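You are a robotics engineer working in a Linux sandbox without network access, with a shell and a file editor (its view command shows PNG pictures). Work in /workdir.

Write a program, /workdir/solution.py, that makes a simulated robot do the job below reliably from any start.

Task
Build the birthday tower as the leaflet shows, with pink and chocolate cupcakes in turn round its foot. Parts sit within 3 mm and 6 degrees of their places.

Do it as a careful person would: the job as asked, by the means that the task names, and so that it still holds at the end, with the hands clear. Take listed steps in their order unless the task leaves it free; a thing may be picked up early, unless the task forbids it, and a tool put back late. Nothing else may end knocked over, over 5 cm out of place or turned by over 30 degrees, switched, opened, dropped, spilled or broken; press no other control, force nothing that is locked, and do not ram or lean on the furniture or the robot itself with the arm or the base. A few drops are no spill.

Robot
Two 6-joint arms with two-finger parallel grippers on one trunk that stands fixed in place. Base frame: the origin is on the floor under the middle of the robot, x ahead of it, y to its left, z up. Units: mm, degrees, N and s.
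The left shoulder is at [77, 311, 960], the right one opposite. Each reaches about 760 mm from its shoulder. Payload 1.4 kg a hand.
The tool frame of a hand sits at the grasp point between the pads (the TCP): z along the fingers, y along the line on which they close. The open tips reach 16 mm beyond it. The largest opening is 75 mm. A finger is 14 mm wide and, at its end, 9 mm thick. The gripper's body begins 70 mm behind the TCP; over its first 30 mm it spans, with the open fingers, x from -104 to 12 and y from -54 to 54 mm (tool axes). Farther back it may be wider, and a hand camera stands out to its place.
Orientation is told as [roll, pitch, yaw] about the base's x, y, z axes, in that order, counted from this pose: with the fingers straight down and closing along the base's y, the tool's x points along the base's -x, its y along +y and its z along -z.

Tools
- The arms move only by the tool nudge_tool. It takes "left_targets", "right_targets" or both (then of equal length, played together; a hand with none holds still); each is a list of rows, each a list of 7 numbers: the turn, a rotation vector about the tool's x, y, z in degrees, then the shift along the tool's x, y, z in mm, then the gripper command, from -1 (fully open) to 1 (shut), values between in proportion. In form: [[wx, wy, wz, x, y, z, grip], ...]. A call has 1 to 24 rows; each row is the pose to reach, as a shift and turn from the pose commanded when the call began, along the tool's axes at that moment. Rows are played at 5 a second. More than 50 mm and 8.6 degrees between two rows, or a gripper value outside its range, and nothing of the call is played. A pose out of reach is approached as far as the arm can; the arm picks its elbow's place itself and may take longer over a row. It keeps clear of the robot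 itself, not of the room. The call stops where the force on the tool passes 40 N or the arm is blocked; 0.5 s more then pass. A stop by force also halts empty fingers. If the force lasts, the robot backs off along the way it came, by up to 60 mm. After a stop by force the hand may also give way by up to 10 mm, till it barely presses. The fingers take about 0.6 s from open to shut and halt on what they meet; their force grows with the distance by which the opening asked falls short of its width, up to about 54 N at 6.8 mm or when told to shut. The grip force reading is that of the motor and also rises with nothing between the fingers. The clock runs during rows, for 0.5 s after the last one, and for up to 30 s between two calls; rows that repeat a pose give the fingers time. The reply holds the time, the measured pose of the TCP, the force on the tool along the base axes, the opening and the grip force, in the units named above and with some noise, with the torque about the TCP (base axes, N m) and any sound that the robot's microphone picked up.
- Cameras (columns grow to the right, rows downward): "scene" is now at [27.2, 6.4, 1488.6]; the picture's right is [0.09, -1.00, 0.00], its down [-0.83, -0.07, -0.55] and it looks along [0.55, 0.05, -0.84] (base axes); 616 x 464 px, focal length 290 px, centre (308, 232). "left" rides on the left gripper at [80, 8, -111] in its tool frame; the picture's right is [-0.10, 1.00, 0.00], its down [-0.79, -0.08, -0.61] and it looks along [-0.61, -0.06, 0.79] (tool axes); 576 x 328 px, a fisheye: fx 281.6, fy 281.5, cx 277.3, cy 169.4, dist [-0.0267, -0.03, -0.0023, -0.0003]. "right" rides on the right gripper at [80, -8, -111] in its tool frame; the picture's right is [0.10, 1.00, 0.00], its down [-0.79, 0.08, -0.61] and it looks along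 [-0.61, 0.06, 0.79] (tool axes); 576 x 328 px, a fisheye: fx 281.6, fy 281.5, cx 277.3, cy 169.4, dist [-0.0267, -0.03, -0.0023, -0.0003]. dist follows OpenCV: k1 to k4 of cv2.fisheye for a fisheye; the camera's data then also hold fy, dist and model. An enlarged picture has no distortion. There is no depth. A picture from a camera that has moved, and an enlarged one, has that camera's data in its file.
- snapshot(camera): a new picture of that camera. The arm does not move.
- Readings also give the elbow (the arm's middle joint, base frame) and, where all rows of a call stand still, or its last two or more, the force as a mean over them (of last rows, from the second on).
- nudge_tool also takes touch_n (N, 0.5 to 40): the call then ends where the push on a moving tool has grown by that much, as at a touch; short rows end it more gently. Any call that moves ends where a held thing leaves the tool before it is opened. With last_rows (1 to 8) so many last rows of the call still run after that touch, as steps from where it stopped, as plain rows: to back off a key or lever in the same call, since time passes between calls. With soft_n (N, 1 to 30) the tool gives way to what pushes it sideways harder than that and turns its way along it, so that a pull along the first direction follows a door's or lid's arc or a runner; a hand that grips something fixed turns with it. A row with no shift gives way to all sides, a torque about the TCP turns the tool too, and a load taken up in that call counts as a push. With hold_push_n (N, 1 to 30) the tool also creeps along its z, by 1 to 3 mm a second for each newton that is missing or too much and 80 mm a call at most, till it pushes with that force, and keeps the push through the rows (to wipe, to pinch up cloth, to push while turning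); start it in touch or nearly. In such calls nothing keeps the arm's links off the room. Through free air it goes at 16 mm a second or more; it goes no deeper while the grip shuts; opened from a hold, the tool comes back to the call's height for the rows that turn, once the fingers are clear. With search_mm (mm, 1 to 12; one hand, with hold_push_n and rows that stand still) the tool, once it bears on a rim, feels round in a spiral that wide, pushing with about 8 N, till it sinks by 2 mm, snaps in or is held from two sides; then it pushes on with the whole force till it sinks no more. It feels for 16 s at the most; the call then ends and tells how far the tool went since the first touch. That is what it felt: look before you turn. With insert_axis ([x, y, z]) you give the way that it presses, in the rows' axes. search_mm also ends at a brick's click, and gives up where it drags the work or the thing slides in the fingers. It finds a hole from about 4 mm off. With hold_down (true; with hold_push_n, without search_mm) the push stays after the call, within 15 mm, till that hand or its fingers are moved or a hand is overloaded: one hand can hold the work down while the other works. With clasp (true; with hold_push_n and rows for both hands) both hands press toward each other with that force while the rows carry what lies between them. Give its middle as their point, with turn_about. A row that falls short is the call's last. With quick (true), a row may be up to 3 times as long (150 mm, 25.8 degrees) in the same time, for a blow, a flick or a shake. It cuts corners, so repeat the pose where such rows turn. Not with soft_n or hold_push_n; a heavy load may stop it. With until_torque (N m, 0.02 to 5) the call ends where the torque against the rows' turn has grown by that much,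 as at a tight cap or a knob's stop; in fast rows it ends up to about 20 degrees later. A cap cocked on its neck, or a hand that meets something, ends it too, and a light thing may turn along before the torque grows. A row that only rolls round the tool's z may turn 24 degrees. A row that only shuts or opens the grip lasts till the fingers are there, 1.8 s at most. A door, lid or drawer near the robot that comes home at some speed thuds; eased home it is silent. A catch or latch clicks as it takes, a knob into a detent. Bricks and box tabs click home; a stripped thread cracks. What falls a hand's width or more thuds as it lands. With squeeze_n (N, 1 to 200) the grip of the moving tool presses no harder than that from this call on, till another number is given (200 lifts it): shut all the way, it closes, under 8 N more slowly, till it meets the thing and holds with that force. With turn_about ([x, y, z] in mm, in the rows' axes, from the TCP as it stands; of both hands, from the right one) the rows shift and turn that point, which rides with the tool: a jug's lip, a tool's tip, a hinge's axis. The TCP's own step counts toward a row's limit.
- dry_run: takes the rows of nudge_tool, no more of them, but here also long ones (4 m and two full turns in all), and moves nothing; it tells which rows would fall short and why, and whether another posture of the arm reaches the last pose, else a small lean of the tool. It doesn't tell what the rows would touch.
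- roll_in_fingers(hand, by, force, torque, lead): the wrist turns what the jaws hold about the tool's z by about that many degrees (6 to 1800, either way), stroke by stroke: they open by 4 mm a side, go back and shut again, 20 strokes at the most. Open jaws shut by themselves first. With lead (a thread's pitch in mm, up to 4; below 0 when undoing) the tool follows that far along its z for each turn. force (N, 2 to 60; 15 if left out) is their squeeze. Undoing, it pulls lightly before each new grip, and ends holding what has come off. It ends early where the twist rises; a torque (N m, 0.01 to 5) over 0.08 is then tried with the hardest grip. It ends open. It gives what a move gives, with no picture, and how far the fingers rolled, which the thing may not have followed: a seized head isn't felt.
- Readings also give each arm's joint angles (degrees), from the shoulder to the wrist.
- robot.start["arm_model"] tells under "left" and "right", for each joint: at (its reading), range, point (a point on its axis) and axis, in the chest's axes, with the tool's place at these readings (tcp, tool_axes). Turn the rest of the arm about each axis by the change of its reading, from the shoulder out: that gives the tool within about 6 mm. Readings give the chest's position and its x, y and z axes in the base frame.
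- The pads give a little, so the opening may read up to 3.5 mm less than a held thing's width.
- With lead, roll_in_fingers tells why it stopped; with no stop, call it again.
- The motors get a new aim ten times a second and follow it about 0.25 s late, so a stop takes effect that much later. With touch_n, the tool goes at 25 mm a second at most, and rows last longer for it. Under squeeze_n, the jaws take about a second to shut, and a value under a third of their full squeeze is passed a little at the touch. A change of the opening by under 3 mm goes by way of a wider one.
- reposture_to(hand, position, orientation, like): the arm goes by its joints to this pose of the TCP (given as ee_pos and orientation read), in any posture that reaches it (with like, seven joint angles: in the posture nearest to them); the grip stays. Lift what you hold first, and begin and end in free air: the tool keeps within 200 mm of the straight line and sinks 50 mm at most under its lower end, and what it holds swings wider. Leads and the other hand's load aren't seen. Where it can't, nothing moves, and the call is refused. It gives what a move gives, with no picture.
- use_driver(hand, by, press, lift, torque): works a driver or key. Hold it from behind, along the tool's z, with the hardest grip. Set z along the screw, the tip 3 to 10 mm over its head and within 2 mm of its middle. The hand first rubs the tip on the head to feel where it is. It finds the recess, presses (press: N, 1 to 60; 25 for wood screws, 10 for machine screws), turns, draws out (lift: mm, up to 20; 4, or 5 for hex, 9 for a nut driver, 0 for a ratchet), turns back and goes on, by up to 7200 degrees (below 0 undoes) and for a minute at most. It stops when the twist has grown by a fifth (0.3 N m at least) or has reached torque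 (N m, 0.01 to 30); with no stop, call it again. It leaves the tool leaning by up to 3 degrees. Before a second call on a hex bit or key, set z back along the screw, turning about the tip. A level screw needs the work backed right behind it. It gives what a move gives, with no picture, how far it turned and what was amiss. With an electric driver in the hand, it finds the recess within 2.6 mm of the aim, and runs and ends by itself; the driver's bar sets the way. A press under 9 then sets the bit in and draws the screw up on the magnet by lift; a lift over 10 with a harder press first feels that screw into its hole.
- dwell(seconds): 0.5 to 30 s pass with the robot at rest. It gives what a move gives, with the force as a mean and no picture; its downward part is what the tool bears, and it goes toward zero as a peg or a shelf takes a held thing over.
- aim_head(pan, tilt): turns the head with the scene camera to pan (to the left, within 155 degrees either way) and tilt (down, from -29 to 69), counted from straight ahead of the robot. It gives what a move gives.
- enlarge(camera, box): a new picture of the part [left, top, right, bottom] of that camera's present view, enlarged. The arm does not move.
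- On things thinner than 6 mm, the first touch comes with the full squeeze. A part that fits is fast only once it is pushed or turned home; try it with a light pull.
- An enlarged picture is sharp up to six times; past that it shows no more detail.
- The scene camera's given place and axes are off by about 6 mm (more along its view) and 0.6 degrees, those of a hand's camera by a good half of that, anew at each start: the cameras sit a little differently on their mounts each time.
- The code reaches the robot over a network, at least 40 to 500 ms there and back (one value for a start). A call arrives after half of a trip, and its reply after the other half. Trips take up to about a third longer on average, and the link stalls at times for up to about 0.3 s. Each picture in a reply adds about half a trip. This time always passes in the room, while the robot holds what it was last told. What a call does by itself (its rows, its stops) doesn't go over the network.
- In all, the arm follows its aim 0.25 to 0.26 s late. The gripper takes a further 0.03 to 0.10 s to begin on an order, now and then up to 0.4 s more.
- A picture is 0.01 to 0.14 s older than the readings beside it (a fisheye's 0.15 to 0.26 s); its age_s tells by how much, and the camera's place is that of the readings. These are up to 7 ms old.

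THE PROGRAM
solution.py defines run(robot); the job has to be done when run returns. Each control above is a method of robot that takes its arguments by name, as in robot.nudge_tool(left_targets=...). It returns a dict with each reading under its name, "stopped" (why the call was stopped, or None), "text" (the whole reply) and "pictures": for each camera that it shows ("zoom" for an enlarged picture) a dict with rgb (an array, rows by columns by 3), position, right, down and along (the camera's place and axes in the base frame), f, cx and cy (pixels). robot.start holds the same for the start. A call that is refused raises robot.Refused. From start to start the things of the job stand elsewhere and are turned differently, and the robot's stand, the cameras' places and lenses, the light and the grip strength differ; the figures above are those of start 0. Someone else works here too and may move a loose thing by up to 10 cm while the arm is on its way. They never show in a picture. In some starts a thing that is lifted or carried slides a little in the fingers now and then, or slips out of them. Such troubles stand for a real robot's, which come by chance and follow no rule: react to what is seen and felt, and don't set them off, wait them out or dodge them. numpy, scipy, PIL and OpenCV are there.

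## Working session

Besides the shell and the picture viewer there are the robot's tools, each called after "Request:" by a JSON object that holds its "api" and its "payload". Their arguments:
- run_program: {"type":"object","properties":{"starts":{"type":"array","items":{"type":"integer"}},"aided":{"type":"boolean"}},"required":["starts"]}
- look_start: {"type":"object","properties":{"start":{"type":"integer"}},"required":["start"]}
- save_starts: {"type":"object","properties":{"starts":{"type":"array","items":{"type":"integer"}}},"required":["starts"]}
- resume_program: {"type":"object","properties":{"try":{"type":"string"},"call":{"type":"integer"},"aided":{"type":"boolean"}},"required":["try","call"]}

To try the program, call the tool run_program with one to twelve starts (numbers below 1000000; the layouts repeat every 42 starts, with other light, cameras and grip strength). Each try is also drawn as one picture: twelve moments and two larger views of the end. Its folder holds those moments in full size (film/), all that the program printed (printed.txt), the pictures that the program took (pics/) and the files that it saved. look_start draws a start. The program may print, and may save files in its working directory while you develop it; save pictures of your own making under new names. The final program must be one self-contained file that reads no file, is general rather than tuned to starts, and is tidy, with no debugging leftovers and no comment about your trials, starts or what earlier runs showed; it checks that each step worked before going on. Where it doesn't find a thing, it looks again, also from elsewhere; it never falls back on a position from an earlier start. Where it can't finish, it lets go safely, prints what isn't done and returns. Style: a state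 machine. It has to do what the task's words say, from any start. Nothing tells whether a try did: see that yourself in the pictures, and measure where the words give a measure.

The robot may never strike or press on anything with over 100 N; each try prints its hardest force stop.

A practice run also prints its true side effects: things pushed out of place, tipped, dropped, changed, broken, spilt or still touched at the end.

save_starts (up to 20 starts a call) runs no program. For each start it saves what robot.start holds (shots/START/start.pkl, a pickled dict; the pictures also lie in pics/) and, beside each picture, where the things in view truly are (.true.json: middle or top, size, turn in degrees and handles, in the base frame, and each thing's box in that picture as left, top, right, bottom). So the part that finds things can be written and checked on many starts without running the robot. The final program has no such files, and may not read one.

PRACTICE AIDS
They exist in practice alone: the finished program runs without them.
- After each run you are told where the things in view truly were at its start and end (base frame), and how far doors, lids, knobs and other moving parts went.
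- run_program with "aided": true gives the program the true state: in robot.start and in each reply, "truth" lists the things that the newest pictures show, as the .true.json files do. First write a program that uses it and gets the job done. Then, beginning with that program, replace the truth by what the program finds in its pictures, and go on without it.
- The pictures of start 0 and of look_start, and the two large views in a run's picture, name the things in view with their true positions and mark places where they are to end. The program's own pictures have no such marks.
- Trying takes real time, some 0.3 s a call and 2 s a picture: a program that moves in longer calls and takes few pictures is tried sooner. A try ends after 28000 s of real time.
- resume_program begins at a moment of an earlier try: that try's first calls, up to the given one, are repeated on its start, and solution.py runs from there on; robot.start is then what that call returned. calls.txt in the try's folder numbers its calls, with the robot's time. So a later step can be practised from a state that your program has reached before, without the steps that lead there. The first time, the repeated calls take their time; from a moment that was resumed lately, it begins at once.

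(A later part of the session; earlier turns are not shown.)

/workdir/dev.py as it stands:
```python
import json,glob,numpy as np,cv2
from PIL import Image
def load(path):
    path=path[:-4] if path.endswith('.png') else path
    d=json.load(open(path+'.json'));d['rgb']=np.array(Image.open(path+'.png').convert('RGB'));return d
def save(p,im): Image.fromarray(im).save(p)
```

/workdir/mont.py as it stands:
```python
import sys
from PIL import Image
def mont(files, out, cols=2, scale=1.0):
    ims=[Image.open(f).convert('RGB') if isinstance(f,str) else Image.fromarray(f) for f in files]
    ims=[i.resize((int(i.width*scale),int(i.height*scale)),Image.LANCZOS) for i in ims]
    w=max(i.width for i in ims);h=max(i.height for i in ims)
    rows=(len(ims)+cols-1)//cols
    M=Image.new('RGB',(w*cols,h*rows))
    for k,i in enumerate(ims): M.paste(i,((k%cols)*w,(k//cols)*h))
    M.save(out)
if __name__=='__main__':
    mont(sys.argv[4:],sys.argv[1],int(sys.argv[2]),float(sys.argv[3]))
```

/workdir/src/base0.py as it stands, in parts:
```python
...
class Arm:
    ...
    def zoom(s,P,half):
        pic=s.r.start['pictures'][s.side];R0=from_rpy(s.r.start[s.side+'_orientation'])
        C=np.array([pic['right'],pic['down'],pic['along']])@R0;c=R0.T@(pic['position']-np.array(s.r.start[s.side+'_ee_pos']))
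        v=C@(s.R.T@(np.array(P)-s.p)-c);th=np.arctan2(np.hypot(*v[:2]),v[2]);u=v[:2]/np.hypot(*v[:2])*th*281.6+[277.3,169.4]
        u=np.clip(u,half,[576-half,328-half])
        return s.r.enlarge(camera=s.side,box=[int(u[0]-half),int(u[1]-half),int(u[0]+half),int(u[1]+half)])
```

View /workdir/tmp/a.png

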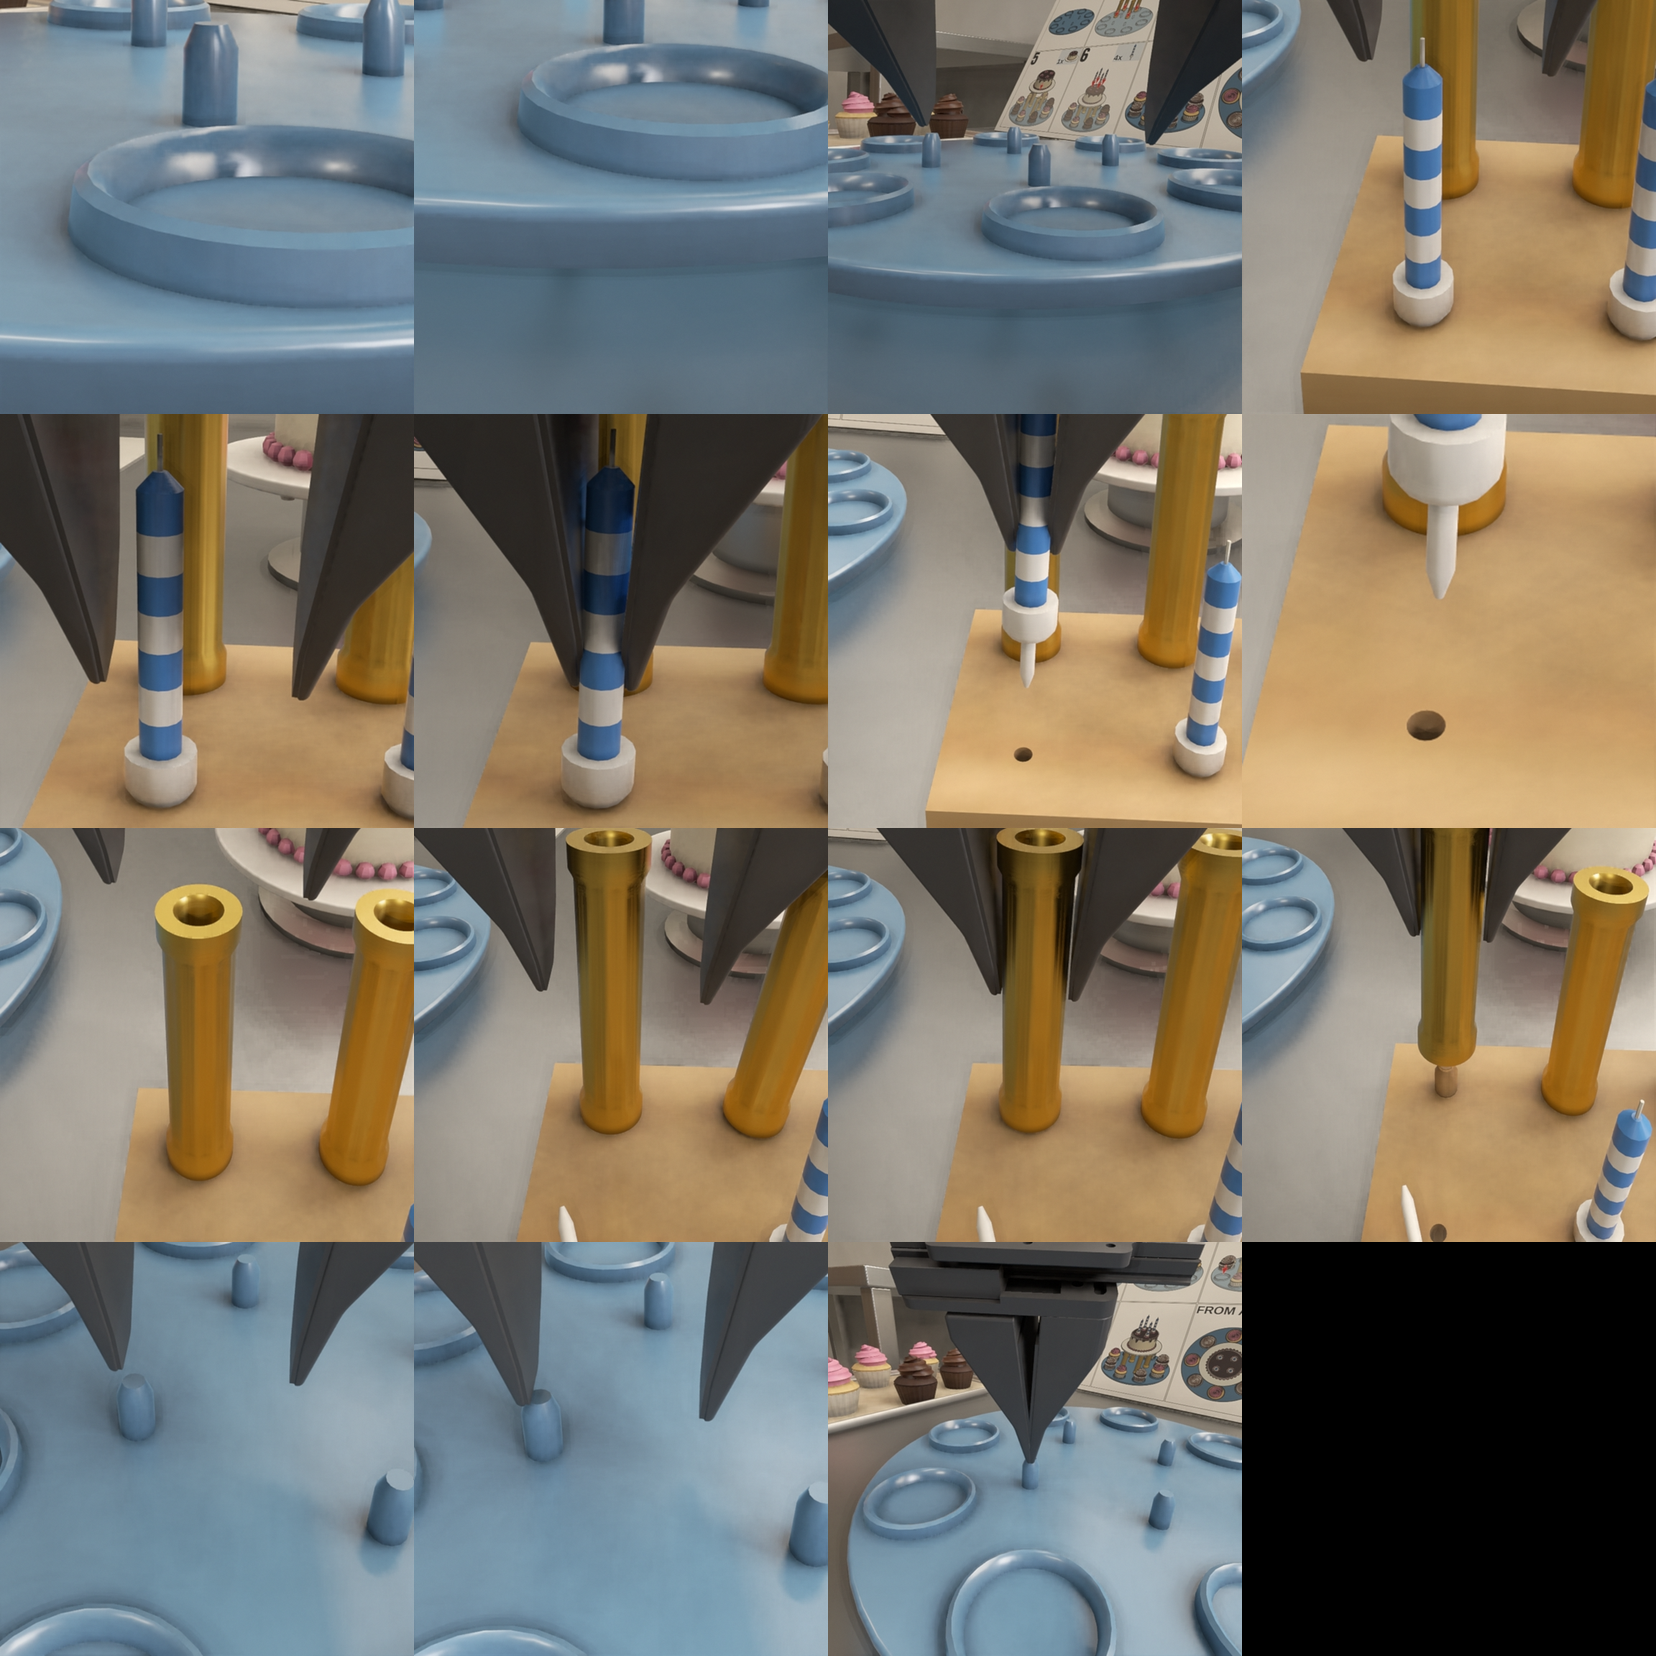

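```bash
cd /workdir; cat > fit0.py <<'EOF'
import numpy as np, cv2
from scipy.spatial.transform import Rotation as Rot
def rv(v): return cv2.Rodrigues(np.radians(np.asarray(v,float)))[0]
def tov(R): return Rot.from_matrix(R).as_rotvec(degrees=True)
class Pose:
    def __init__(s,p=(0,0,0),R=None): s.p=np.array(p,float); s.R=np.eye(3) if R is None else np.array(R,float)
    def __matmul__(s,o): return Pose(s.p+s.R@o.p,s.R@o.R) if isinstance(o,Pose) else np.asarray(o,float)@s.R.T+s.p
    def inv(s): return Pose(-s.R.T@s.p,s.R.T)
class View:
    def __init__(s,d):
        s.rgb=d['rgb'];s.f=d['f'];s.c=np.array([d['cx'],d['cy']])-0.5
        s.pose=Pose(d['position'],Rot.from_matrix(np.array([d['right'],d['down'],d['along']]).T).as_matrix())
        im=cv2.GaussianBlur(s.rgb.astype(np.float32),(0,0),0.8)
        r,g,b=cv2.split(im)
        s.ch={'light':np.log(im.mean(2)+12),'blue':(b-r)/(b+r+20)}
    def px(s,Xc): return Xc[...,:2]/np.maximum(Xc[...,2:],1)*s.f+s.c
def sample(img,uv): 
    return cv2.remap(img,uv[...,0].astype(np.float32),uv[...,1].astype(np.float32),cv2.INTER_LINEAR,borderMode=cv2.BORDER_REPLICATE)
def circle(c,r,z,a):
    "points, tangents, outward"
    o=np.c_[np.cos(a),np.sin(a),0*a]
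    return np.array([c[0],c[1],0.])+o*np.reshape(r,(-1,1))+np.reshape(z,(-1,1))*[0,0,1.],np.c_[-o[:,1],o[:,0],0*a],o
G=dict(Rr=102.,ro=23.,h=5.5,ri=18.5,Rp=41.,rp=4.5,hp=17.,rt=2.7,rho=2.,z2=-6.,r2=128.)
def stand(eye,G=G):
    E=[]
    a=np.radians(np.arange(0,360,2.5));er=eye[0]*np.cos(a)+eye[1]*np.sin(a)
    t=np.arctan2(128-G['rho']-er,eye[2]+G['rho'])
    X,T,O=circle((0,0),128-G['rho']+G['rho']*np.cos(t),-G['rho']+G['rho']*np.sin(t),a)
    E.append(('rimfar',X,T,-O,'blue',er<120))
    X,T,O=circle((0,0),G['r2'],G['z2'],a);E.append(('rimnear',X,T,-O,'blue',er>135))
    a=np.radians(np.arange(0,360,10.))
    for k in range(8):
        c=G['Rr']*np.array([np.cos(k*np.pi/4),np.sin(k*np.pi/4)])
        er=((eye[0]-c[0])*np.cos(a)+(eye[1]-c[1])*np.sin(a))
        X,T,O=circle(c,G['ro'],G['h'],a);E.append(('ringtop',X,T,-O,'light',(er-23)/eye[2]>0.3))
        X,T,O=circle(c,G['ri'],0,a);E.append(('ringfloor',X,T,-O,'light',(18-er)/eye[2]>0.3))
    for k in range(4):
        c=G['Rp']*np.array([np.cos(k*np.pi/2+np.pi/4),np.sin(k*np.pi/2+np.pi/4)])
        d=eye[:2]-c;ae=np.arctan2(d[1],d[0]);da=np.arccos(min(1,G['rp']/np.linalg.norm(d)))
        z=np.linspace(2,11,7)
        for s in (-1,1):
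            X,T,O=circle(c,G['rp'],z,np.full(7,ae+s*da));E.append(('pegside',X,T*0+[0,0,1],O,'light',z>0))
        X,T,O=circle(c,G['rt'],G['hp'],ae+np.radians(np.linspace(-80,80,7)));E.append(('pegtop',X,T,-O,'light',z>0))
    return E
def flat(E):
    return (np.concatenate([[e[0]]*len(e[1]) for e in E]),*[np.concatenate([e[i] for e in E]) for i in (1,2,3)],np.concatenate([[e[4]]*len(e[1]) for e in E]),np.concatenate([e[5] for e in E]))
def measure(v,T,E,w):
    name,X,Tn,H,ch,ok=flat(E)
    Xc=T@X;u=v.px(Xc);t=v.px(T@(X+Tn*0.1))-u;t/=np.linalg.norm(t,axis=1)[:,None]+1e-9
    n=np.c_[-t[:,1],t[:,0]];n*=np.sign(((v.px(T@(X+H*0.1))-u)*n).sum(1))[:,None]
    h,wd=v.rgb.shape[:2]
    ok=ok&(Xc[:,2]>20)&(u[:,0]>3)&(u[:,1]>3)&(u[:,0]<wd-4)&(u[:,1]<h-4)
    s=np.arange(-w-2,w+3.)
    uv=u[:,None]+n[:,None]*s[None,:,None]
    prof=np.zeros(uv.shape[:2])
    for c in set(ch):
        m=ch==c;prof[m]=sum(sample(v.ch[c],uv[m]+k*t[m,None]) for k in (-1.2,0,1.2))/3
    blue=sample(v.ch['blue'],uv)
    g=prof[:,2:]-prof[:,:-2]
    gate=np.where((ch=='light')[:,None],np.minimum(blue[:,2:],blue[:,:-2])>0.06,blue[:,2:]>0.06)
    peak=(g[:,1:-1]>=g[:,2:])&(g[:,1:-1]>g[:,:-2])&gate[:,1:-1]
    sc=np.where(peak,g[:,1:-1],0)*np.exp(-0.5*(s[2:-2]/(0.8*w))**2)
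    k=sc.argmax(1);i=np.arange(len(k));a,b,c=g[i,k],g[i,k+1],g[i,k+2]
    d=s[k+2]+np.clip(0.5*(a-c)/np.minimum(a-2*b+c,-1e-9),-.5,.5)
    st=np.where(sc[i,k]>0,b,0)/np.where(ch=='light',0.08,0.04)
    return name,X,u+n*d[:,None],n,np.clip(st,0,1)*ok*(st>0.25),ok
def jac(v,T,X,n):
    Xc=T@X;z=Xc[:,2:]
    J=v.f/z*np.c_[n,-(n*Xc[:,:2]/z).sum(1)]
    return np.c_[J,np.cross(Xc-T.p,J)*np.pi/180]
def fit(v,T,model,ws=(12,8,5,3,3,2)):
    for w in ws:
        name,X,uo,n,wt,ok=measure(v,T,model(T.inv().p),w)
        for it in range(4):
            r=((uo-v.px(T@X))*n).sum(1);J=jac(v,T,X,n)
            c=max(0.5,w*0.4*0.7**it);W=wt/(1+(r/c)**2)**2
            d=np.linalg.solve(J.T@(J*W[:,None])+np.eye(6)*0.01,J.T@(W*r))
            T=Pose(T.p+d[:3],rv(d[3:])@T.R)
    return T,dict(name=name,X=X,uo=uo,n=n,W=W,r=r,ok=ok,good=((abs(r)<1)&(wt>0)).sum()/max(1,ok.sum()))
def draw(v,T,m,k=2):
    im=cv2.resize(v.rgb,None,fx=k,fy=k,interpolation=cv2.INTER_CUBIC)
    for u,o,W in zip(v.px(T@m['X']),m['ok'],m['W']):
        if o: cv2.circle(im,tuple(int(x) for x in (u*k+(k-1)/2)*16),16,(0,255,0) if W>0.15 else (255,0,0),-1,cv2.LINE_AA,4)
    return im
EOF
cat > cal1.py <<'EOF'
from fit0 import *
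from dev import *
import pickle
from mont import mont
np.set_printoptions(precision=2,suppress=True,linewidth=200)
out=[];ims=[]
for s,S in ((2,(477,53,-81)),(3,(496,-82,86)),(5,(495,41,-85))):
    log=[l for l in pickle.load(open(f'runs/006_start{s}/log.pkl','rb')) if 'pic' in l]
    F=sorted(glob.glob(f'runs/006_start{s}/pics/*zoom.png'));F=F[:14]+F[15:29]
    W=Pose([S[0],S[1],760],rv([0,0,S[2]]))
    for f,l in zip(F,log):
        v=View(load(f));T0=v.pose.inv()@W
        best=None
        for dx,dy in ((0,0),(10,0),(-10,0),(0,10),(0,-10)):
            T,m=fit(v,Pose(T0.p+[dx,dy,0],T0.R),lambda e:stand(e)[:2],(40,25,12,6))
            # restore yaw
            T,m=fit(v,T,stand,(16,12,8,5,3,3,2))
            if best is None or m['good']>best[1]['good']:best=T,m
            if m['good']>0.5:break
        T,m=best
        C=W@T.inv()
        print(s,l['side'],round(m['good'],2),C.p-v.pose.p,tov(C.R@v.pose.R.T),tov(v.pose.R.T@C.R))
        out.append((s,f,l,W,T,m['good']));ims.append(draw(v,T,m))
pickle.dump(out,open('tmp/cal1.pkl','wb'))
mont([ims[1],ims[48]],'tmp/a.png',2,0.8)
EOF
time python3 cal1.py
```

```text
2 right 0.25 [ 20.9  -27.82  -8.5 ] [0.58 4.31 5.03] [2.57 5.59 2.53]
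2 right 0.4 [ 11.01 -12.19  -8.35] [0.34 4.37 0.38] [-0.45  2.98  3.2 ]
2 right 0.16 [  55.24 -113.9   -13.8 ] [ 0.23 -0.93 28.09] [  0.02  25.92 -10.87]
2 right 0.45 [ -4.67 -16.69  -9.73] [ 1.48  4.82 -3.23] [-2.75 -1.36  5.14]
2 right 0.43 [ -4.59 -21.85 -14.86] [ 2.39  3.93 -3.72] [-2.76 -0.99  5.14]
2 right 0.26 [ 50.69 -21.86  -6.82] [-1.39  3.32 17.44] [ -1.7   12.83 -12.23]
2 right 0.24 [38.49 99.32 -3.13] [  4.02   1.25 -43.63] [  1.58 -36.1   24.81]
2 right 0.35 [  0.27 -16.4  -11.54] [ 1.37  4.98 -2.07] [-1.17  0.36  5.43]
2 right 0.24 [ 2.93 -6.07 -7.22] [ 0.39  4.43 -2.66] [ 2.67 -0.78  4.37]
2 right 0.42 [ -4.68 -16.83 -12.38] [ 1.86  4.97 -2.81] [-2.61 -1.41  5.22]
2 right 0.29 [ 15.75 -14.9   -4.19] [-0.58  4.52  2.03] [1.96 3.73 2.67]
2 right 0.25 [  7.18 -18.08  -8.39] [0.68 3.97 0.66] [2.1  1.82 2.99]
2 right 0.4 [  7.55 -16.02  -0.96] [-0.53  3.64  0.29] [ 3.68 -0.29 -0.1 ]
2 right 0.42 [ -3.25 -15.13  -7.82] [ 1.54  4.29 -2.11] [0.75 0.22 4.96]
2 left 0.28 [-3.97  8.64 -0.49] [ 0.51 -0.92 -1.8 ] [-0.68 -0.76  1.82]
2 left 0.35 [-2.78 -6.99  3.33] [0.7  0.82 2.1 ] [ 1.14  1.96 -0.64]
2 left 0.37 [-4.09  8.98  6.22] [-0.3   0.84 -3.55] [ 1.4  -2.28  2.49]
2 left 0.38 [-0.37 15.58  1.65] [ 0.7  -0.66 -2.92] [-0.68 -2.2   2.04]
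2 left 0.34 [-89.49 -58.15  -0.72] [-0.76 -1.11 41.8 ] [ -1.4   29.25 -29.85]
2 left 0.34 [-10.31  10.71  -4.06] [ 1.4  -0.57 -2.99] [-0.81 -2.24  2.35]
2 left 0.28 [17.3  10.15  3.1 ] [-0.63 -1.38 -3.48] [-0.66 -3.    2.23]
2 left 0.33 [ 7.32 10.85  1.02] [-0.2  -0.83 -3.33] [-0.98 -2.17  2.47]
2 left 0.36 [5.75 8.76 0.56] [-0.78 -0.56 -2.88] [-1.15 -1.26  2.52]
2 left 0.35 [-12.15   7.44   1.35] [ 1.81  0.53 -2.77] [-0.19 -1.91  2.75]
2 left 0.34 [6.2  6.94 1.33] [ 0.02 -0.48 -3.38] [-0.71 -2.1   2.61]
2 left 0.24 [128.83  77.78   0.75] [  0.03  -0.58 -47.85] [ -9.78 -41.17  22.35]
2 left 0.33 [17.53  1.49  3.57] [ 0.63  1.03 -4.41] [ 0.66 -4.    2.12]
2 left 0.32 [17.2   1.18  3.61] [ 0.91  0.99 -4.09] [ 0.6  -3.78  1.98]
3 right 0.37 [-0.59 -0.03 -0.28] [-1.57  1.37 -0.28] [ 2.02 -0.53 -0.23]
3 right 0.37 [13.59 -1.43 -0.11] [-1.22  1.6   4.35] [ 1.31  4.27 -1.73]
3 right 0.36 [190.29 225.74  -4.25] [ -1.22   2.45 -84.61] [ -0.4  -78.67  31.27]
3 right 0.44 [-1.39 -4.83 -4.86] [0.72 1.13 0.62] [-0.87  0.96  0.72]
3 right 0.37 [ 1.35 -2.26 -7.92] [-2.82  0.43  1.03] [-1.13 -0.6  -2.75]
3 right 0.46 [ 1.67  4.26 -0.03] [-1.79  1.36 -0.43] [ 2.26 -0.25 -0.24]
3 right 0.38 [4.37 0.96 1.62] [-1.68  1.19 -1.51] [ 0.7  -2.06 -1.34]
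3 right 0.4 [-0.69 -4.5  -3.26] [-2.08  0.99  1.77] [ 0.21  0.54 -2.85]
3 right 0.4 [-0.31 -7.35 -8.73] [1.3  1.46 0.69] [-1.26  1.44  0.82]
3 right 0.44 [10.27 -3.61  0.28] [-2.08  1.52  4.25] [ 1.6   3.55 -3.09]
3 right 0.39 [0.02 5.22 0.84] [-1.55  1.32 -0.9 ] [ 1.97 -0.37  0.97]
3 right 0.33 [ 5.57  0.56 -2.77] [-2.59  1.59  0.09] [ 0.52 -1.39 -2.65]
3 right 0.36 [10.85 -4.94 -1.35] [-1.43  1.49  3.95] [ 0.88  4.25 -1.04]
3 right 0.46 [-1.54 -5.56 -0.4 ] [-0.94  1.35  0.61] [ 1.53  0.84 -0.15]
3 left 0.25 [121.43  87.38  -0.66] [ -0.74  -1.73 -47.29] [ -8.01 -42.73  18.7 ]
3 left 0.35 [-1.81  7.44 -3.33] [-0.62 -2.05 -2.21] [-2.15 -1.73  1.35]
3 left 0.31 [3.44 4.32 0.13] [-0.64 -1.15 -2.49] [-1.76 -1.37  1.73]
3 left 0.35 [ -72.25 -155.04   -0.43] [ 0.48 -1.8  42.79] [ 10.76  38.6  -15.13]
3 left 0.29 [ 4.67 -1.5   2.17] [-0.43 -2.77 -1.31] [ 0.28 -0.58  3.03]
3 left 0.32 [ 5.22 -0.91  0.73] [-0.83 -1.93 -2.44] [-1.27 -0.74  2.87]
3 left 0.33 [ 6.06 -0.03 -1.01] [-0.93 -1.51 -2.35] [-1.24 -0.53  2.62]
3 left 0.29 [ 3.38  4.76 -1.84] [-0.33 -1.87 -3.03] [-1.97 -1.79  2.39]
3 left 0.42 [-8.    2.85  1.57] [ 0.56 -1.76 -1.83] [-1.82 -0.85  1.65]
3 left 0.37 [ 4.48  1.54 -4.65] [-1.17 -2.17 -2.38] [-1.62 -0.98  2.85]
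3 left 0.31 [ 3.93  2.23 -2.78] [-0.71 -2.36 -1.61] [-1.23 -0.43  2.64]
3 left 0.35 [ 3.77 -1.18 -0.55] [ 0.33 -1.55 -1.48] [-0.91 -0.58  1.88]
3 left 0.32 [-0.96  0.71  1.97] [ 0.79 -2.36 -1.81] [-0.82 -0.81  2.86]
3 left 0.32 [11.64  1.41 -1.09] [-1.15 -0.87 -3.33] [-1.66 -1.68  2.76]
5 right 0.37 [-9.83  2.48 -3.73] [-2.36 -5.44  1.57] [-1.46  0.28 -5.95]
5 right 0.43 [4.56 3.83 3.47] [-1.66 -4.56  6.8 ] [ 1.22  2.52 -7.87]
5 right 0.37 [-15.37   6.66  -8.  ] [-2.1  -4.63  2.35] [-3.4   0.9  -4.36]
5 right 0.4 [-5.82  1.52  3.06] [-1.83 -5.01  2.28] [ 3.04  0.45 -4.92]
5 right 0.44 [-22.84   1.83   4.73] [-2.04 -4.38 -1.49] [ 2.77 -3.49 -2.39]
5 right 0.36 [-14.73  19.82  -8.22] [-2.04 -3.68  0.51] [-3.97 -0.09 -1.48]
5 right 0.37 [6.17 0.61 3.25] [-1.69 -5.08  6.38] [ 0.46  3.27 -7.64]
5 right 0.39 [-12.09  -0.16  -6.62] [-1.52 -5.68  2.28] [-2.64 -0.09 -5.73]
5 right 0.44 [21.99  4.65  3.71] [-1.74 -5.4   8.47] [ 1.4   6.28 -7.91]
5 right 0.35 [-15.61   8.14   2.78] [-1.19 -6.12 -1.49] [-0.77 -4.5  -4.5 ]
5 right 0.38 [-11.27   3.12  -4.39] [-2.33 -4.96  2.13] [-1.55 -0.04 -5.67]
5 right 0.4 [-15.14   7.17  -7.26] [-1.65 -4.14  3.56] [-3.58  2.11 -3.91]
5 right 0.44 [-8.75  0.97 -1.2 ] [-2.04 -5.11  3.15] [-0.96  0.28 -6.26]
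5 right 0.37 [-14.38   4.96  -6.1 ] [-2.21 -4.91  2.7 ] [-2.43  0.36 -5.5 ]
5 left 0.32 [-4.19 -9.15  4.43] [2.82 1.92 3.29] [2.39 4.07 0.42]
5 left 0.32 [  5.49 -17.13  -2.91] [4.92 3.05 3.01] [-0.43  6.18  2.05]
5 left 0.15 [-26.4   13.94   3.69] [-2.89  1.77  3.83] [ 0.11  2.25 -4.59]
5 left 0.24 [ 8.84 13.87  0.3 ] [0.19 4.11 0.51] [ 0.28 -2.65 -3.17]
5 left 0.17 [-14.57   4.07 -11.48] [-1.01 -4.66  4.46] [-4.37  3.19 -3.65]
5 left 0.16 [154.25 -25.55 -13.7 ] [ -3.52   6.12 -34.2 ] [ -5.79 -34.31   3.  ]
5 left 0.25 [ 9.66 17.11  2.31] [0.32 4.93 0.28] [ 1.09 -2.72 -3.99]
5 left 0.26 [18.65 13.84  0.57] [0.54 5.38 0.14] [-0.28 -3.99 -3.64]
5 left 0.36 [0.04 8.83 0.76] [2.06 2.7  0.7 ] [1.54 1.8  2.53]
5 left 0.23 [ 2.   12.85 -2.39] [0.33 3.44 0.66] [ 0.63 -1.94 -2.87]
5 left 0.16 [201.88  71.97  -3.33] [ -0.35   3.14 -65.98] [-10.71 -58.73  28.27]
5 left 0.31 [12.49 10.62  1.94] [ 0.78  5.28 -0.14] [ 2.09 -3.26 -3.68]
5 left 0.26 [13.42 10.89  1.24] [1.22 5.36 0.18] [ 1.57 -3.39 -4.03]
5 left 0.26 [-2.09  6.61 -3.29] [2.46 1.31 1.36] [2.09 1.81 1.4 ]
real	1m7.909s
user	0m40.343s
sys	0m19.931s
```

View /workdir/tmp/a.png

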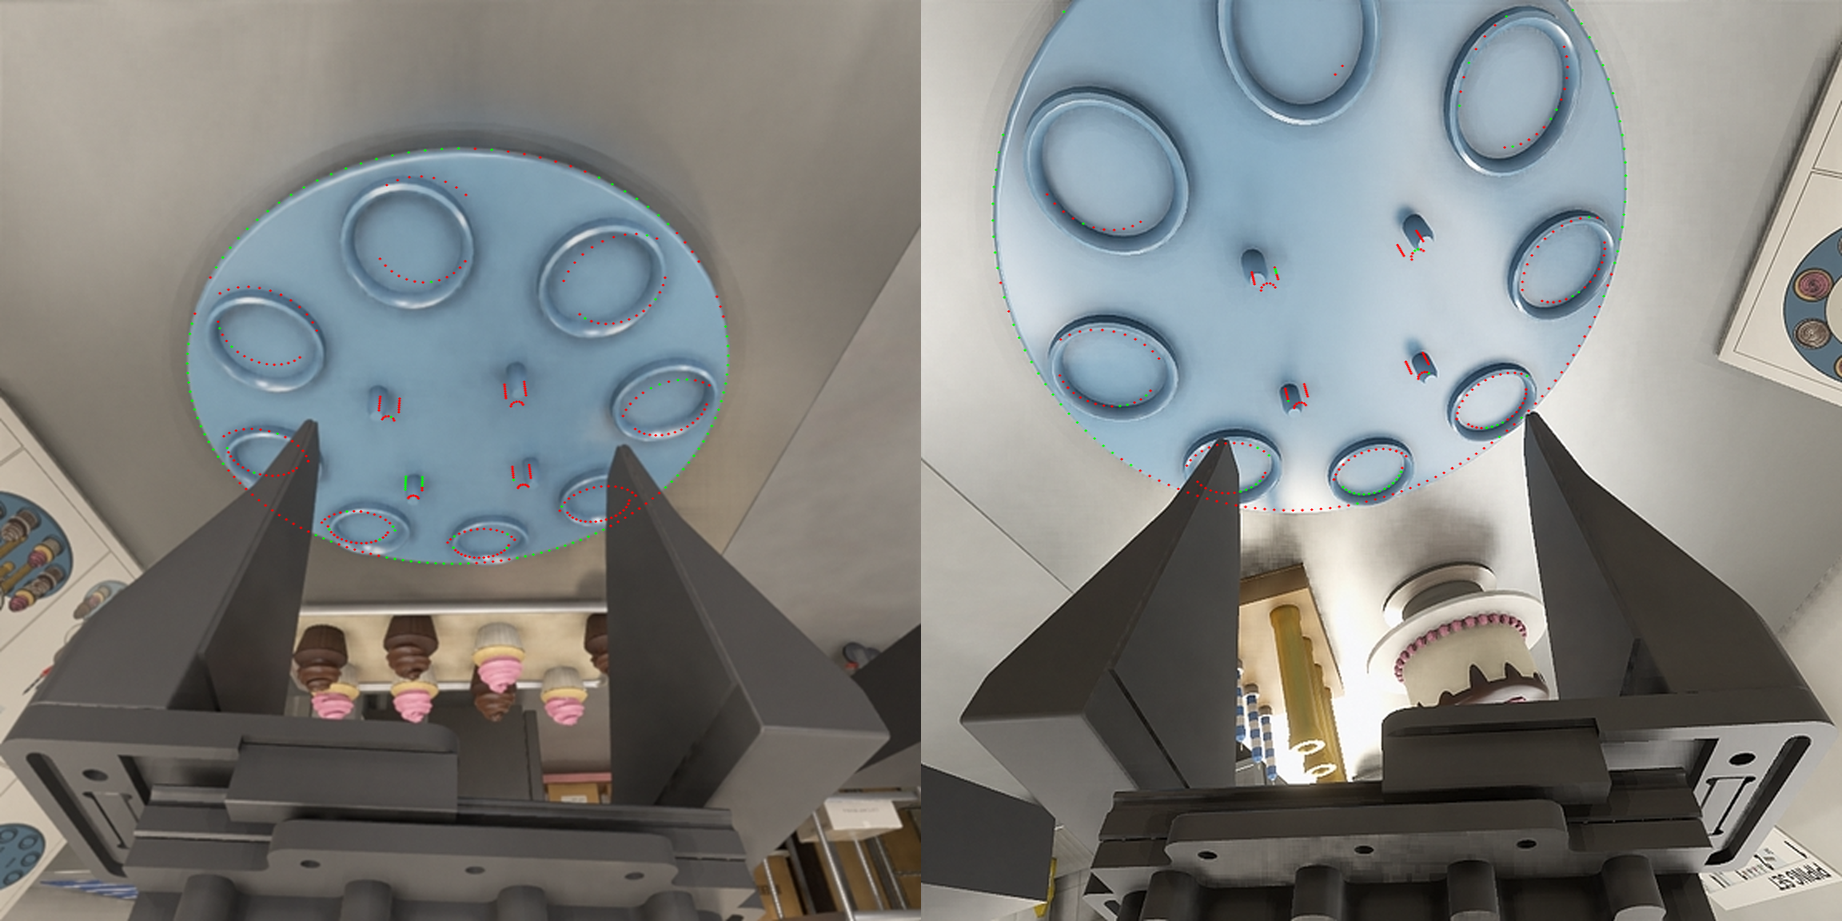

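```bash
cd /workdir; cat > rect.py <<'EOF'
from fit0 import *
from dev import *
v=View(load('runs/004_start0/pics/001_zoom'))
W=Pose([583,4,760],rv([0,0,-78]))
T0=v.pose.inv()@W
T=T0
for w in (30,15,6,3,2):
    name,X,uo,n,wt,ok=measure(v,T,stand(T.inv().p)[:2],w)
    for it in range(4):
        r=((uo-v.px(T@X))*n).sum(1);J=jac(v,T,X,n)[:,:3];Wt=wt/(1+(r/(w*.4))**2)**2
        T=Pose(T.p+np.linalg.solve(J.T@(J*Wt[:,None]),J.T@(Wt*r)),T.R)
print((v.pose@T).p)
Y,X=np.meshgrid(np.arange(-135,135,.25),np.arange(-135,135,.25),indexing='ij')
u=v.px(T@np.stack([X,-Y,X*0],-1))
im=cv2.remap(v.rgb,u[...,0].astype('f'),u[...,1].astype('f'),cv2.INTER_CUBIC)
im=np.clip((im.astype(float)-60)*1.7,0,255).astype(np.uint8)
for k in range(-120,121,20):
    p=int((k+135)*4);cv2.line(im,(p,0),(p,1080),(255,0,0),1);cv2.line(im,(0,p),(1080,p),(255,0,0),1)
save('tmp/a.png',im);print(T.inv().p)
EOF
python3 rect.py
```

```text
[579.15724772   5.12451324 751.40623604]
[-116.00597895 -539.63046896  737.19376396]
```

View /workdir/tmp/a.png

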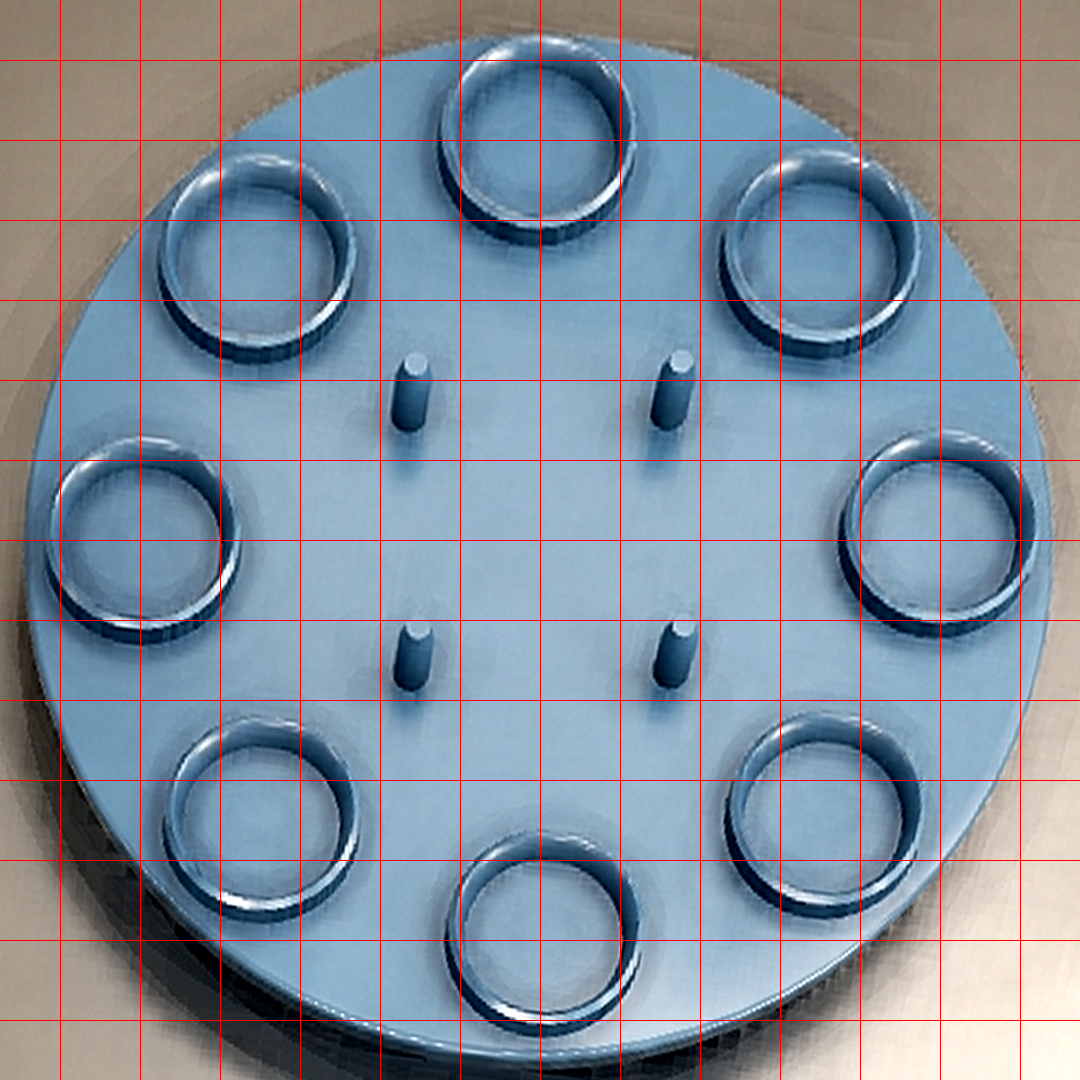

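```bash
cd /workdir; export OMP_NUM_THREADS=1 OPENBLAS_NUM_THREADS=1; sed -i 's/^G=dict.*/G=dict(Rr=100.,ro=24.5,h=5.,ri=19.5,Rp=46.,rp=4.6,hp=17.,rt=3.,rho=2.,z2=-6.,r2=127.)/' fit0.py; cat > cal1.py <<'EOF'
from fit0 import *
from dev import *
import pickle
from mont import mont
np.set_printoptions(precision=2,suppress=True,linewidth=200)
out=[]
for s,S in ((2,(477,53,-81)),(3,(496,-82,86)),(5,(495,41,-85))):
    log=[l for l in pickle.load(open(f'runs/006_start{s}/log.pkl','rb')) if 'pic' in l]
    F=sorted(glob.glob(f'runs/006_start{s}/pics/*zoom.png'));F=F[:14]+F[15:29]
    W=Pose([S[0],S[1],760],rv([0,0,S[2]]))
    for f,l in zip(F,log):
        v=View(load(f));T0=v.pose.inv()@W
        best=None
        for dx,dy in ((0,0),(15,0),(-15,0),(0,15),(0,-15)):
            T,m=fit(v,Pose(T0.p+[dx,dy,0],T0.R),lambda e:stand(e)[:2],(40,25,12,6))
            T.R=T.R@rv([0,0,tov(T.R.T@T0.R)[2]])
            for a in (0,-3,3):
                T2,m=fit(v,Pose(T.p,T.R@rv([0,0,a])),stand,(12,8,5,3,2))
                if best is None or m['good']>best[1]['good']:best=T2,m
                if m['good']>0.6:break
            if best[1]['good']>0.5:break
        T,m=best
        out.append([s,f,l,W,T,m['good'],v])
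print(np.array([o[5] for o in out]))
keys=list(G)
for rnd in range(4):
    A=np.eye(len(keys))*1e-2;b=np.zeros(len(keys));res={}
    for o in out:
        v=o[6];T,m=fit(v,o[4],stand,(5,3,2));o[4]=T;o[5]=m['good']
        if m['good']<0.45:continue
        e=T.inv().p;X0=flat(stand(e))[1];u0=v.px(T@X0)
        r=((m['uo']-u0)*m['n']).sum(1);J=jac(v,T,X0,m['n']);W=m['W']
        JG=np.array([((v.px(T@flat(stand(e,{**G,k:G[k]+0.01}))[1])-u0)*m['n']).sum(1)/0.01 for k in keys]).T
        H=np.linalg.inv(J.T@(J*W[:,None]));JG=JG-J@(H@(J.T@(JG*W[:,None])))
        A+=JG.T@(JG*W[:,None]);b+=JG.T@(W*r)
        for k in set(m['name']): res.setdefault(k,[]).append(np.where(W>0,r,9)[(m['name']==k)&m['ok']])
    A[0,0]+=1e9
    d=np.linalg.solve(A,b)*1.5
    for k,x in zip(keys,d):G[k]+=x
    print({k:round(x,2) for k,x in G.items()})
for k,x in res.items():
    x=np.concatenate(x);print(k,len(x),(abs(x)<1).mean().round(2),x[abs(x)<1].mean().round(2),x[abs(x)<1].std().round(2))
print(np.array([o[5] for o in out]))
pickle.dump([o[:6] for o in out],open('tmp/cal1.pkl','wb'))
mont([draw(out[i][6],*fit(out[i][6],out[i][4],stand,(2,))) for i in (1,48)],'tmp/a.png',2,0.8)
EOF
time python3 cal1.py
```

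```text
[0.55 0.51 0.51 0.57 0.55 0.35 0.25 0.46 0.21 0.56 0.42 0.5  0.6  0.58 0.57 0.61 0.56 0.59 0.55 0.55 0.54 0.51 0.59 0.64 0.52 0.5  0.59 0.55 0.6  0.52 0.61 0.55 0.64 0.63 0.71 0.68 0.53 0.53 0.49
 0.66 0.5  0.6  0.69 0.74 0.67 0.66 0.51 0.63 0.67 0.53 0.65 0.62 0.66 0.72 0.68 0.6  0.62 0.54 0.62 0.66 0.65 0.65 0.54 0.64 0.66 0.53 0.59 0.71 0.67 0.58 0.57 0.35 0.22 0.48 0.57 0.18 0.5  0.46
 0.6  0.46 0.2  0.56 0.43 0.58]
{'Rr': np.float64(100.0), 'ro': np.float64(24.51), 'h': np.float64(5.4), 'ri': np.float64(19.72), 'Rp': np.float64(45.91), 'rp': np.float64(4.48), 'hp': np.float64(16.42), 'rt': np.float64(2.58), 'rho': np.float64(0.16), 'z2': np.float64(-5.04), 'r2': np.float64(127.56)}
{'Rr': np.float64(100.0), 'ro': np.float64(24.45), 'h': np.float64(5.54), 'ri': np.float64(19.85), 'Rp': np.float64(45.97), 'rp': np.float64(4.42), 'hp': np.float64(16.45), 'rt': np.float64(2.46), 'rho': np.float64(-1.32), 'z2': np.float64(-4.44), 'r2': np.float64(128.08)}
{'Rr': np.float64(100.0), 'ro': np.float64(24.43), 'h': np.float64(5.55), 'ri': np.float64(19.88), 'Rp': np.float64(46.09), 'rp': np.float64(4.4), 'hp': np.float64(16.46), 'rt': np.float64(2.41), 'rho': np.float64(-2.33), 'z2': np.float64(-4.04), 'r2': np.float64(128.61)}
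{'Rr': np.float64(100.0), 'ro': np.float64(24.45), 'h': np.float64(5.55), 'ri': np.float64(19.87), 'Rp': np.float64(46.18), 'rp': np.float64(4.4), 'hp': np.float64(16.45), 'rt': np.float64(2.41), 'rho': np.float64(-2.84), 'z2': np.float64(-3.66), 'r2': np.float64(129.03)}
pegtop 2184 0.79 0.0 0.3
ringtop 7258 0.91 0.04 0.27
pegside 4368 0.77 0.04 0.27
rimnear 1868 0.68 -0.21 0.35
rimfar 7943 0.53 -0.17 0.4
ringfloor 9214 0.66 0.05 0.37
[0.69 0.6  0.69 0.72 0.65 0.5  0.33 0.62 0.24 0.71 0.59 0.62 0.73 0.71 0.73 0.73 0.71 0.68 0.65 0.75 0.55 0.65 0.6  0.8  0.63 0.6  0.71 0.67 0.76 0.64 0.79 0.69 0.83 0.76 0.9  0.89 0.64 0.6  0.59
 0.81 0.64 0.72 0.8  0.82 0.79 0.75 0.57 0.78 0.77 0.66 0.77 0.74 0.68 0.79 0.73 0.76 0.81 0.73 0.83 0.85 0.75 0.84 0.78 0.82 0.83 0.76 0.8  0.85 0.85 0.75 0.65 0.36 0.23 0.57 0.63 0.17 0.54 0.52
 0.68 0.52 0.23 0.6  0.56 0.68]
real	0m47.677s
user	0m43.471s
sys	0m3.410s
```

View /workdir/tmp/a.png

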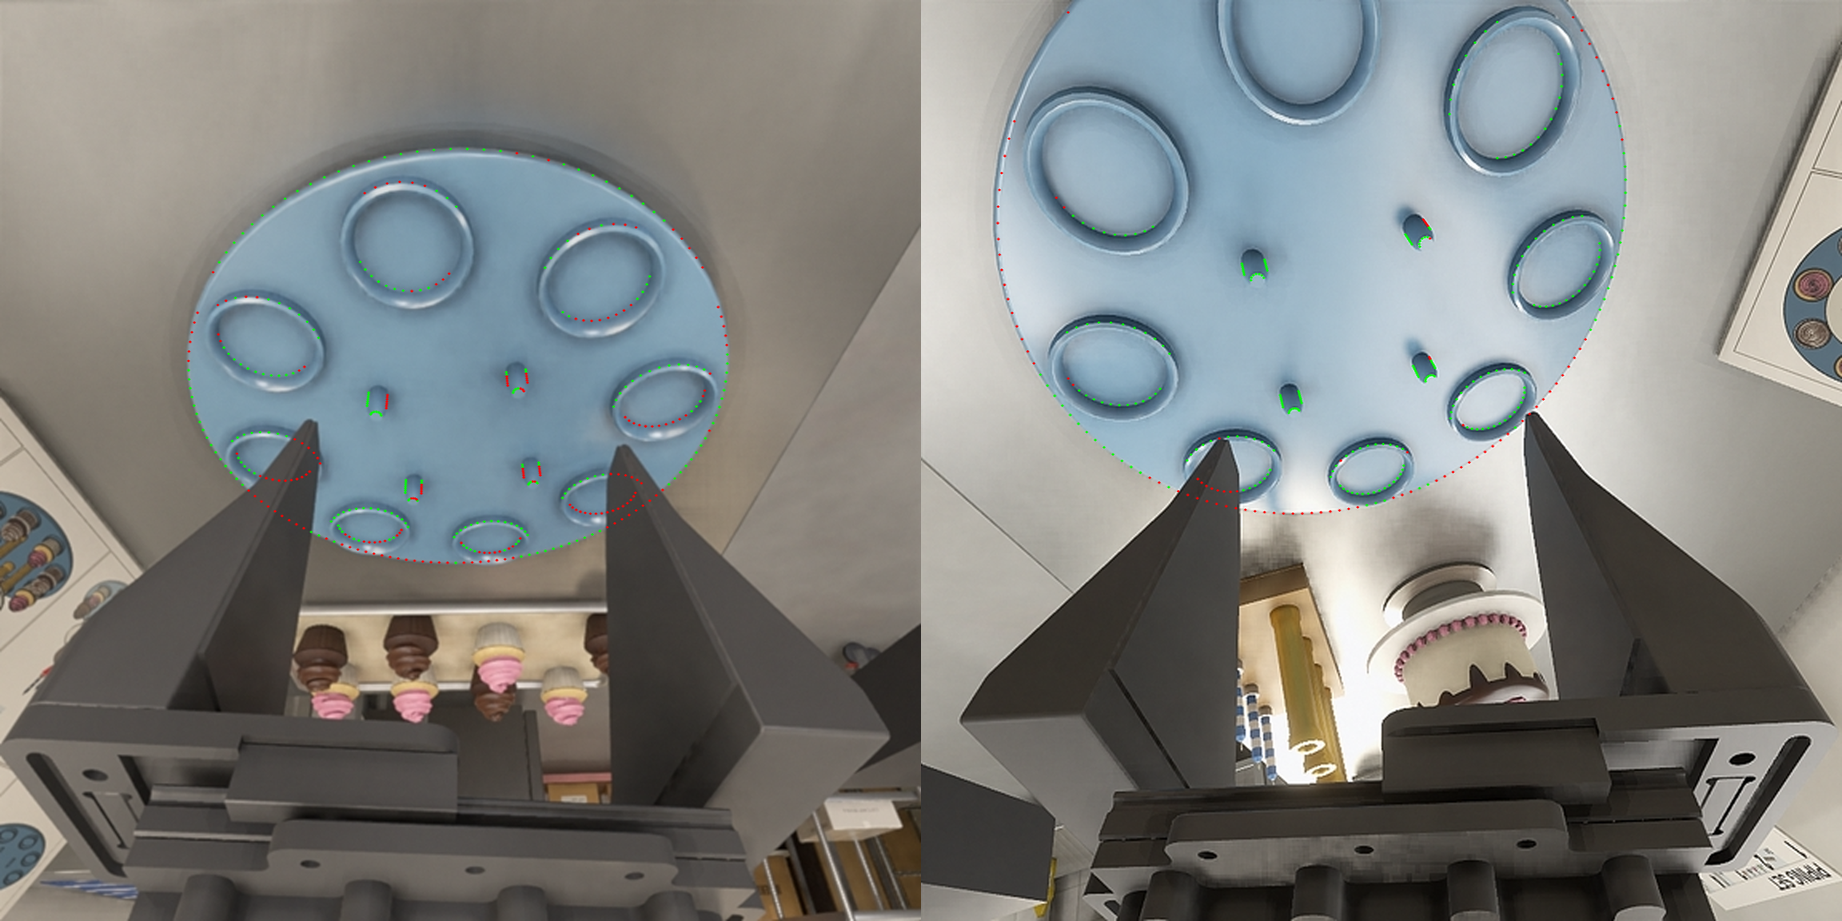

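```bash
cd /workdir; export OMP_NUM_THREADS=1 OPENBLAS_NUM_THREADS=1; python3 - <<'EOF'
s=open('fit0.py').read()
import re
s=re.sub(r"\nG=dict.*","\nG=dict(Rr=100.,ro=24.45,h=5.55,ri=19.87,Rp=46.1,rp=4.4,hp=16.45,rt=2.4,rho=1.,z2=-4.,r2=128.5,R=128.5)",s)
s=s.replace("128-G['rho']","G['R']-G['rho']")
s=s.replace("def px(s,Xc): return Xc[...,:2]/np.maximum(Xc[...,2:],1)*s.f+s.c","""k=np.zeros(5)
    def px(s,Xc):
        x=Xc[...,:2]/np.maximum(Xc[...,2:],1)
        return (x*(1+s.k[0]+s.k[1]*np.minimum((x*x).sum(-1,keepdims=True),1))*[1,1+s.k[4]]+s.k[2:4])*s.f+s.c""")
open('fit0.py','w').write(s)
EOF
cat > cal2.py <<'EOF'
from fit0 import *
from dev import *
import pickle
np.set_printoptions(precision=3,suppress=True,linewidth=200)
out=[o+[View(load(o[1]))] for o in pickle.load(open('tmp/cal1.pkl','rb')) if o[5]>0.45]
keys=list(G);cams=sorted({(o[0],o[2]['side']) for o in out});K=np.zeros((len(cams),5));n=len(keys)
for rnd in range(5):
    A=np.eye(n+K.size)*1e-2;b=np.zeros(len(A));res={}
    for o in out:
        c=cams.index((o[0],o[2]['side']));v=o[6];v.k=K[c].copy();T,m=fit(v,o[4],stand,(5,3,2));o[4]=T;o[5]=m['good']
        e=T.inv().p;X0=flat(stand(e))[1];u0=v.px(T@X0)
        r=((m['uo']-u0)*m['n']).sum(1);J=jac(v,T,X0,m['n']);W=m['W']
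        JG=np.zeros((len(r),len(A)))
        JG[:,:n]=np.array([((v.px(T@flat(stand(e,{**G,k:G[k]+0.01}))[1])-u0)*m['n']).sum(1)/0.01 for k in keys]).T
        for j in range(5):
            v.k=K[c]+np.eye(5)[j]*1e-5;JG[:,n+5*c+j]=((v.px(T@X0)-u0)*m['n']).sum(1)/1e-5
        H=np.linalg.inv(J.T@(J*W[:,None]));JG=JG-J@(H@(J.T@(JG*W[:,None])))
        A+=JG.T@(JG*W[:,None]);b+=JG.T@(W*r)
        for k in set(m['name']): res.setdefault(k,[]).append(np.where(W>0,r,9)[(m['name']==k)&m['ok']])
    A[0,0]+=1e9
    d=np.linalg.solve(A,b)*1.5
    for k,x in zip(keys,d):G[k]+=x
    K+=d[n:].reshape(-1,5)
print({k:round(float(x),2) for k,x in G.items()});print(cams);print(K)
for k,x in res.items():
    x=np.concatenate(x);print(k,len(x),(abs(x)<1).mean().round(2),x[abs(x)<1].mean().round(2),x[abs(x)<1].std().round(2))
print(np.mean([o[5] for o in out]))
pickle.dump([o[:6] for o in out],open('tmp/cal2.pkl','wb'))
EOF
time python3 cal2.py
```

```text
{'Rr': 100.0, 'ro': 24.42, 'h': 5.31, 'ri': 19.71, 'Rp': 46.24, 'rp': 4.42, 'hp': 16.27, 'rt': 2.4, 'rho': 0.6, 'z2': -2.28, 'r2': 129.95, 'R': 129.83}
[(2, 'left'), (2, 'right'), (3, 'left'), (3, 'right'), (5, 'left'), (5, 'right')]
[[-0.    -0.003  0.002  0.012 -0.008]
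 [ 0.004 -0.001 -0.     0.011 -0.005]
 [-0.01  -0.002  0.001 -0.012  0.003]
 [-0.001 -0.001 -0.001 -0.002  0.001]
 [ 0.008 -0.001  0.002  0.021 -0.01 ]
 [-0.     0.001 -0.001 -0.007  0.004]]
ringtop 7236 0.92 0.02 0.18
pegtop 2184 0.78 -0.01 0.27
ringfloor 9195 0.68 0.06 0.33
pegside 4368 0.76 0.04 0.28
rimfar 7919 0.62 -0.07 0.34
rimnear 1865 0.9 -0.01 0.36
0.7468233640159543
real	0m26.194s
user	0m24.071s
sys	0m1.698s
```

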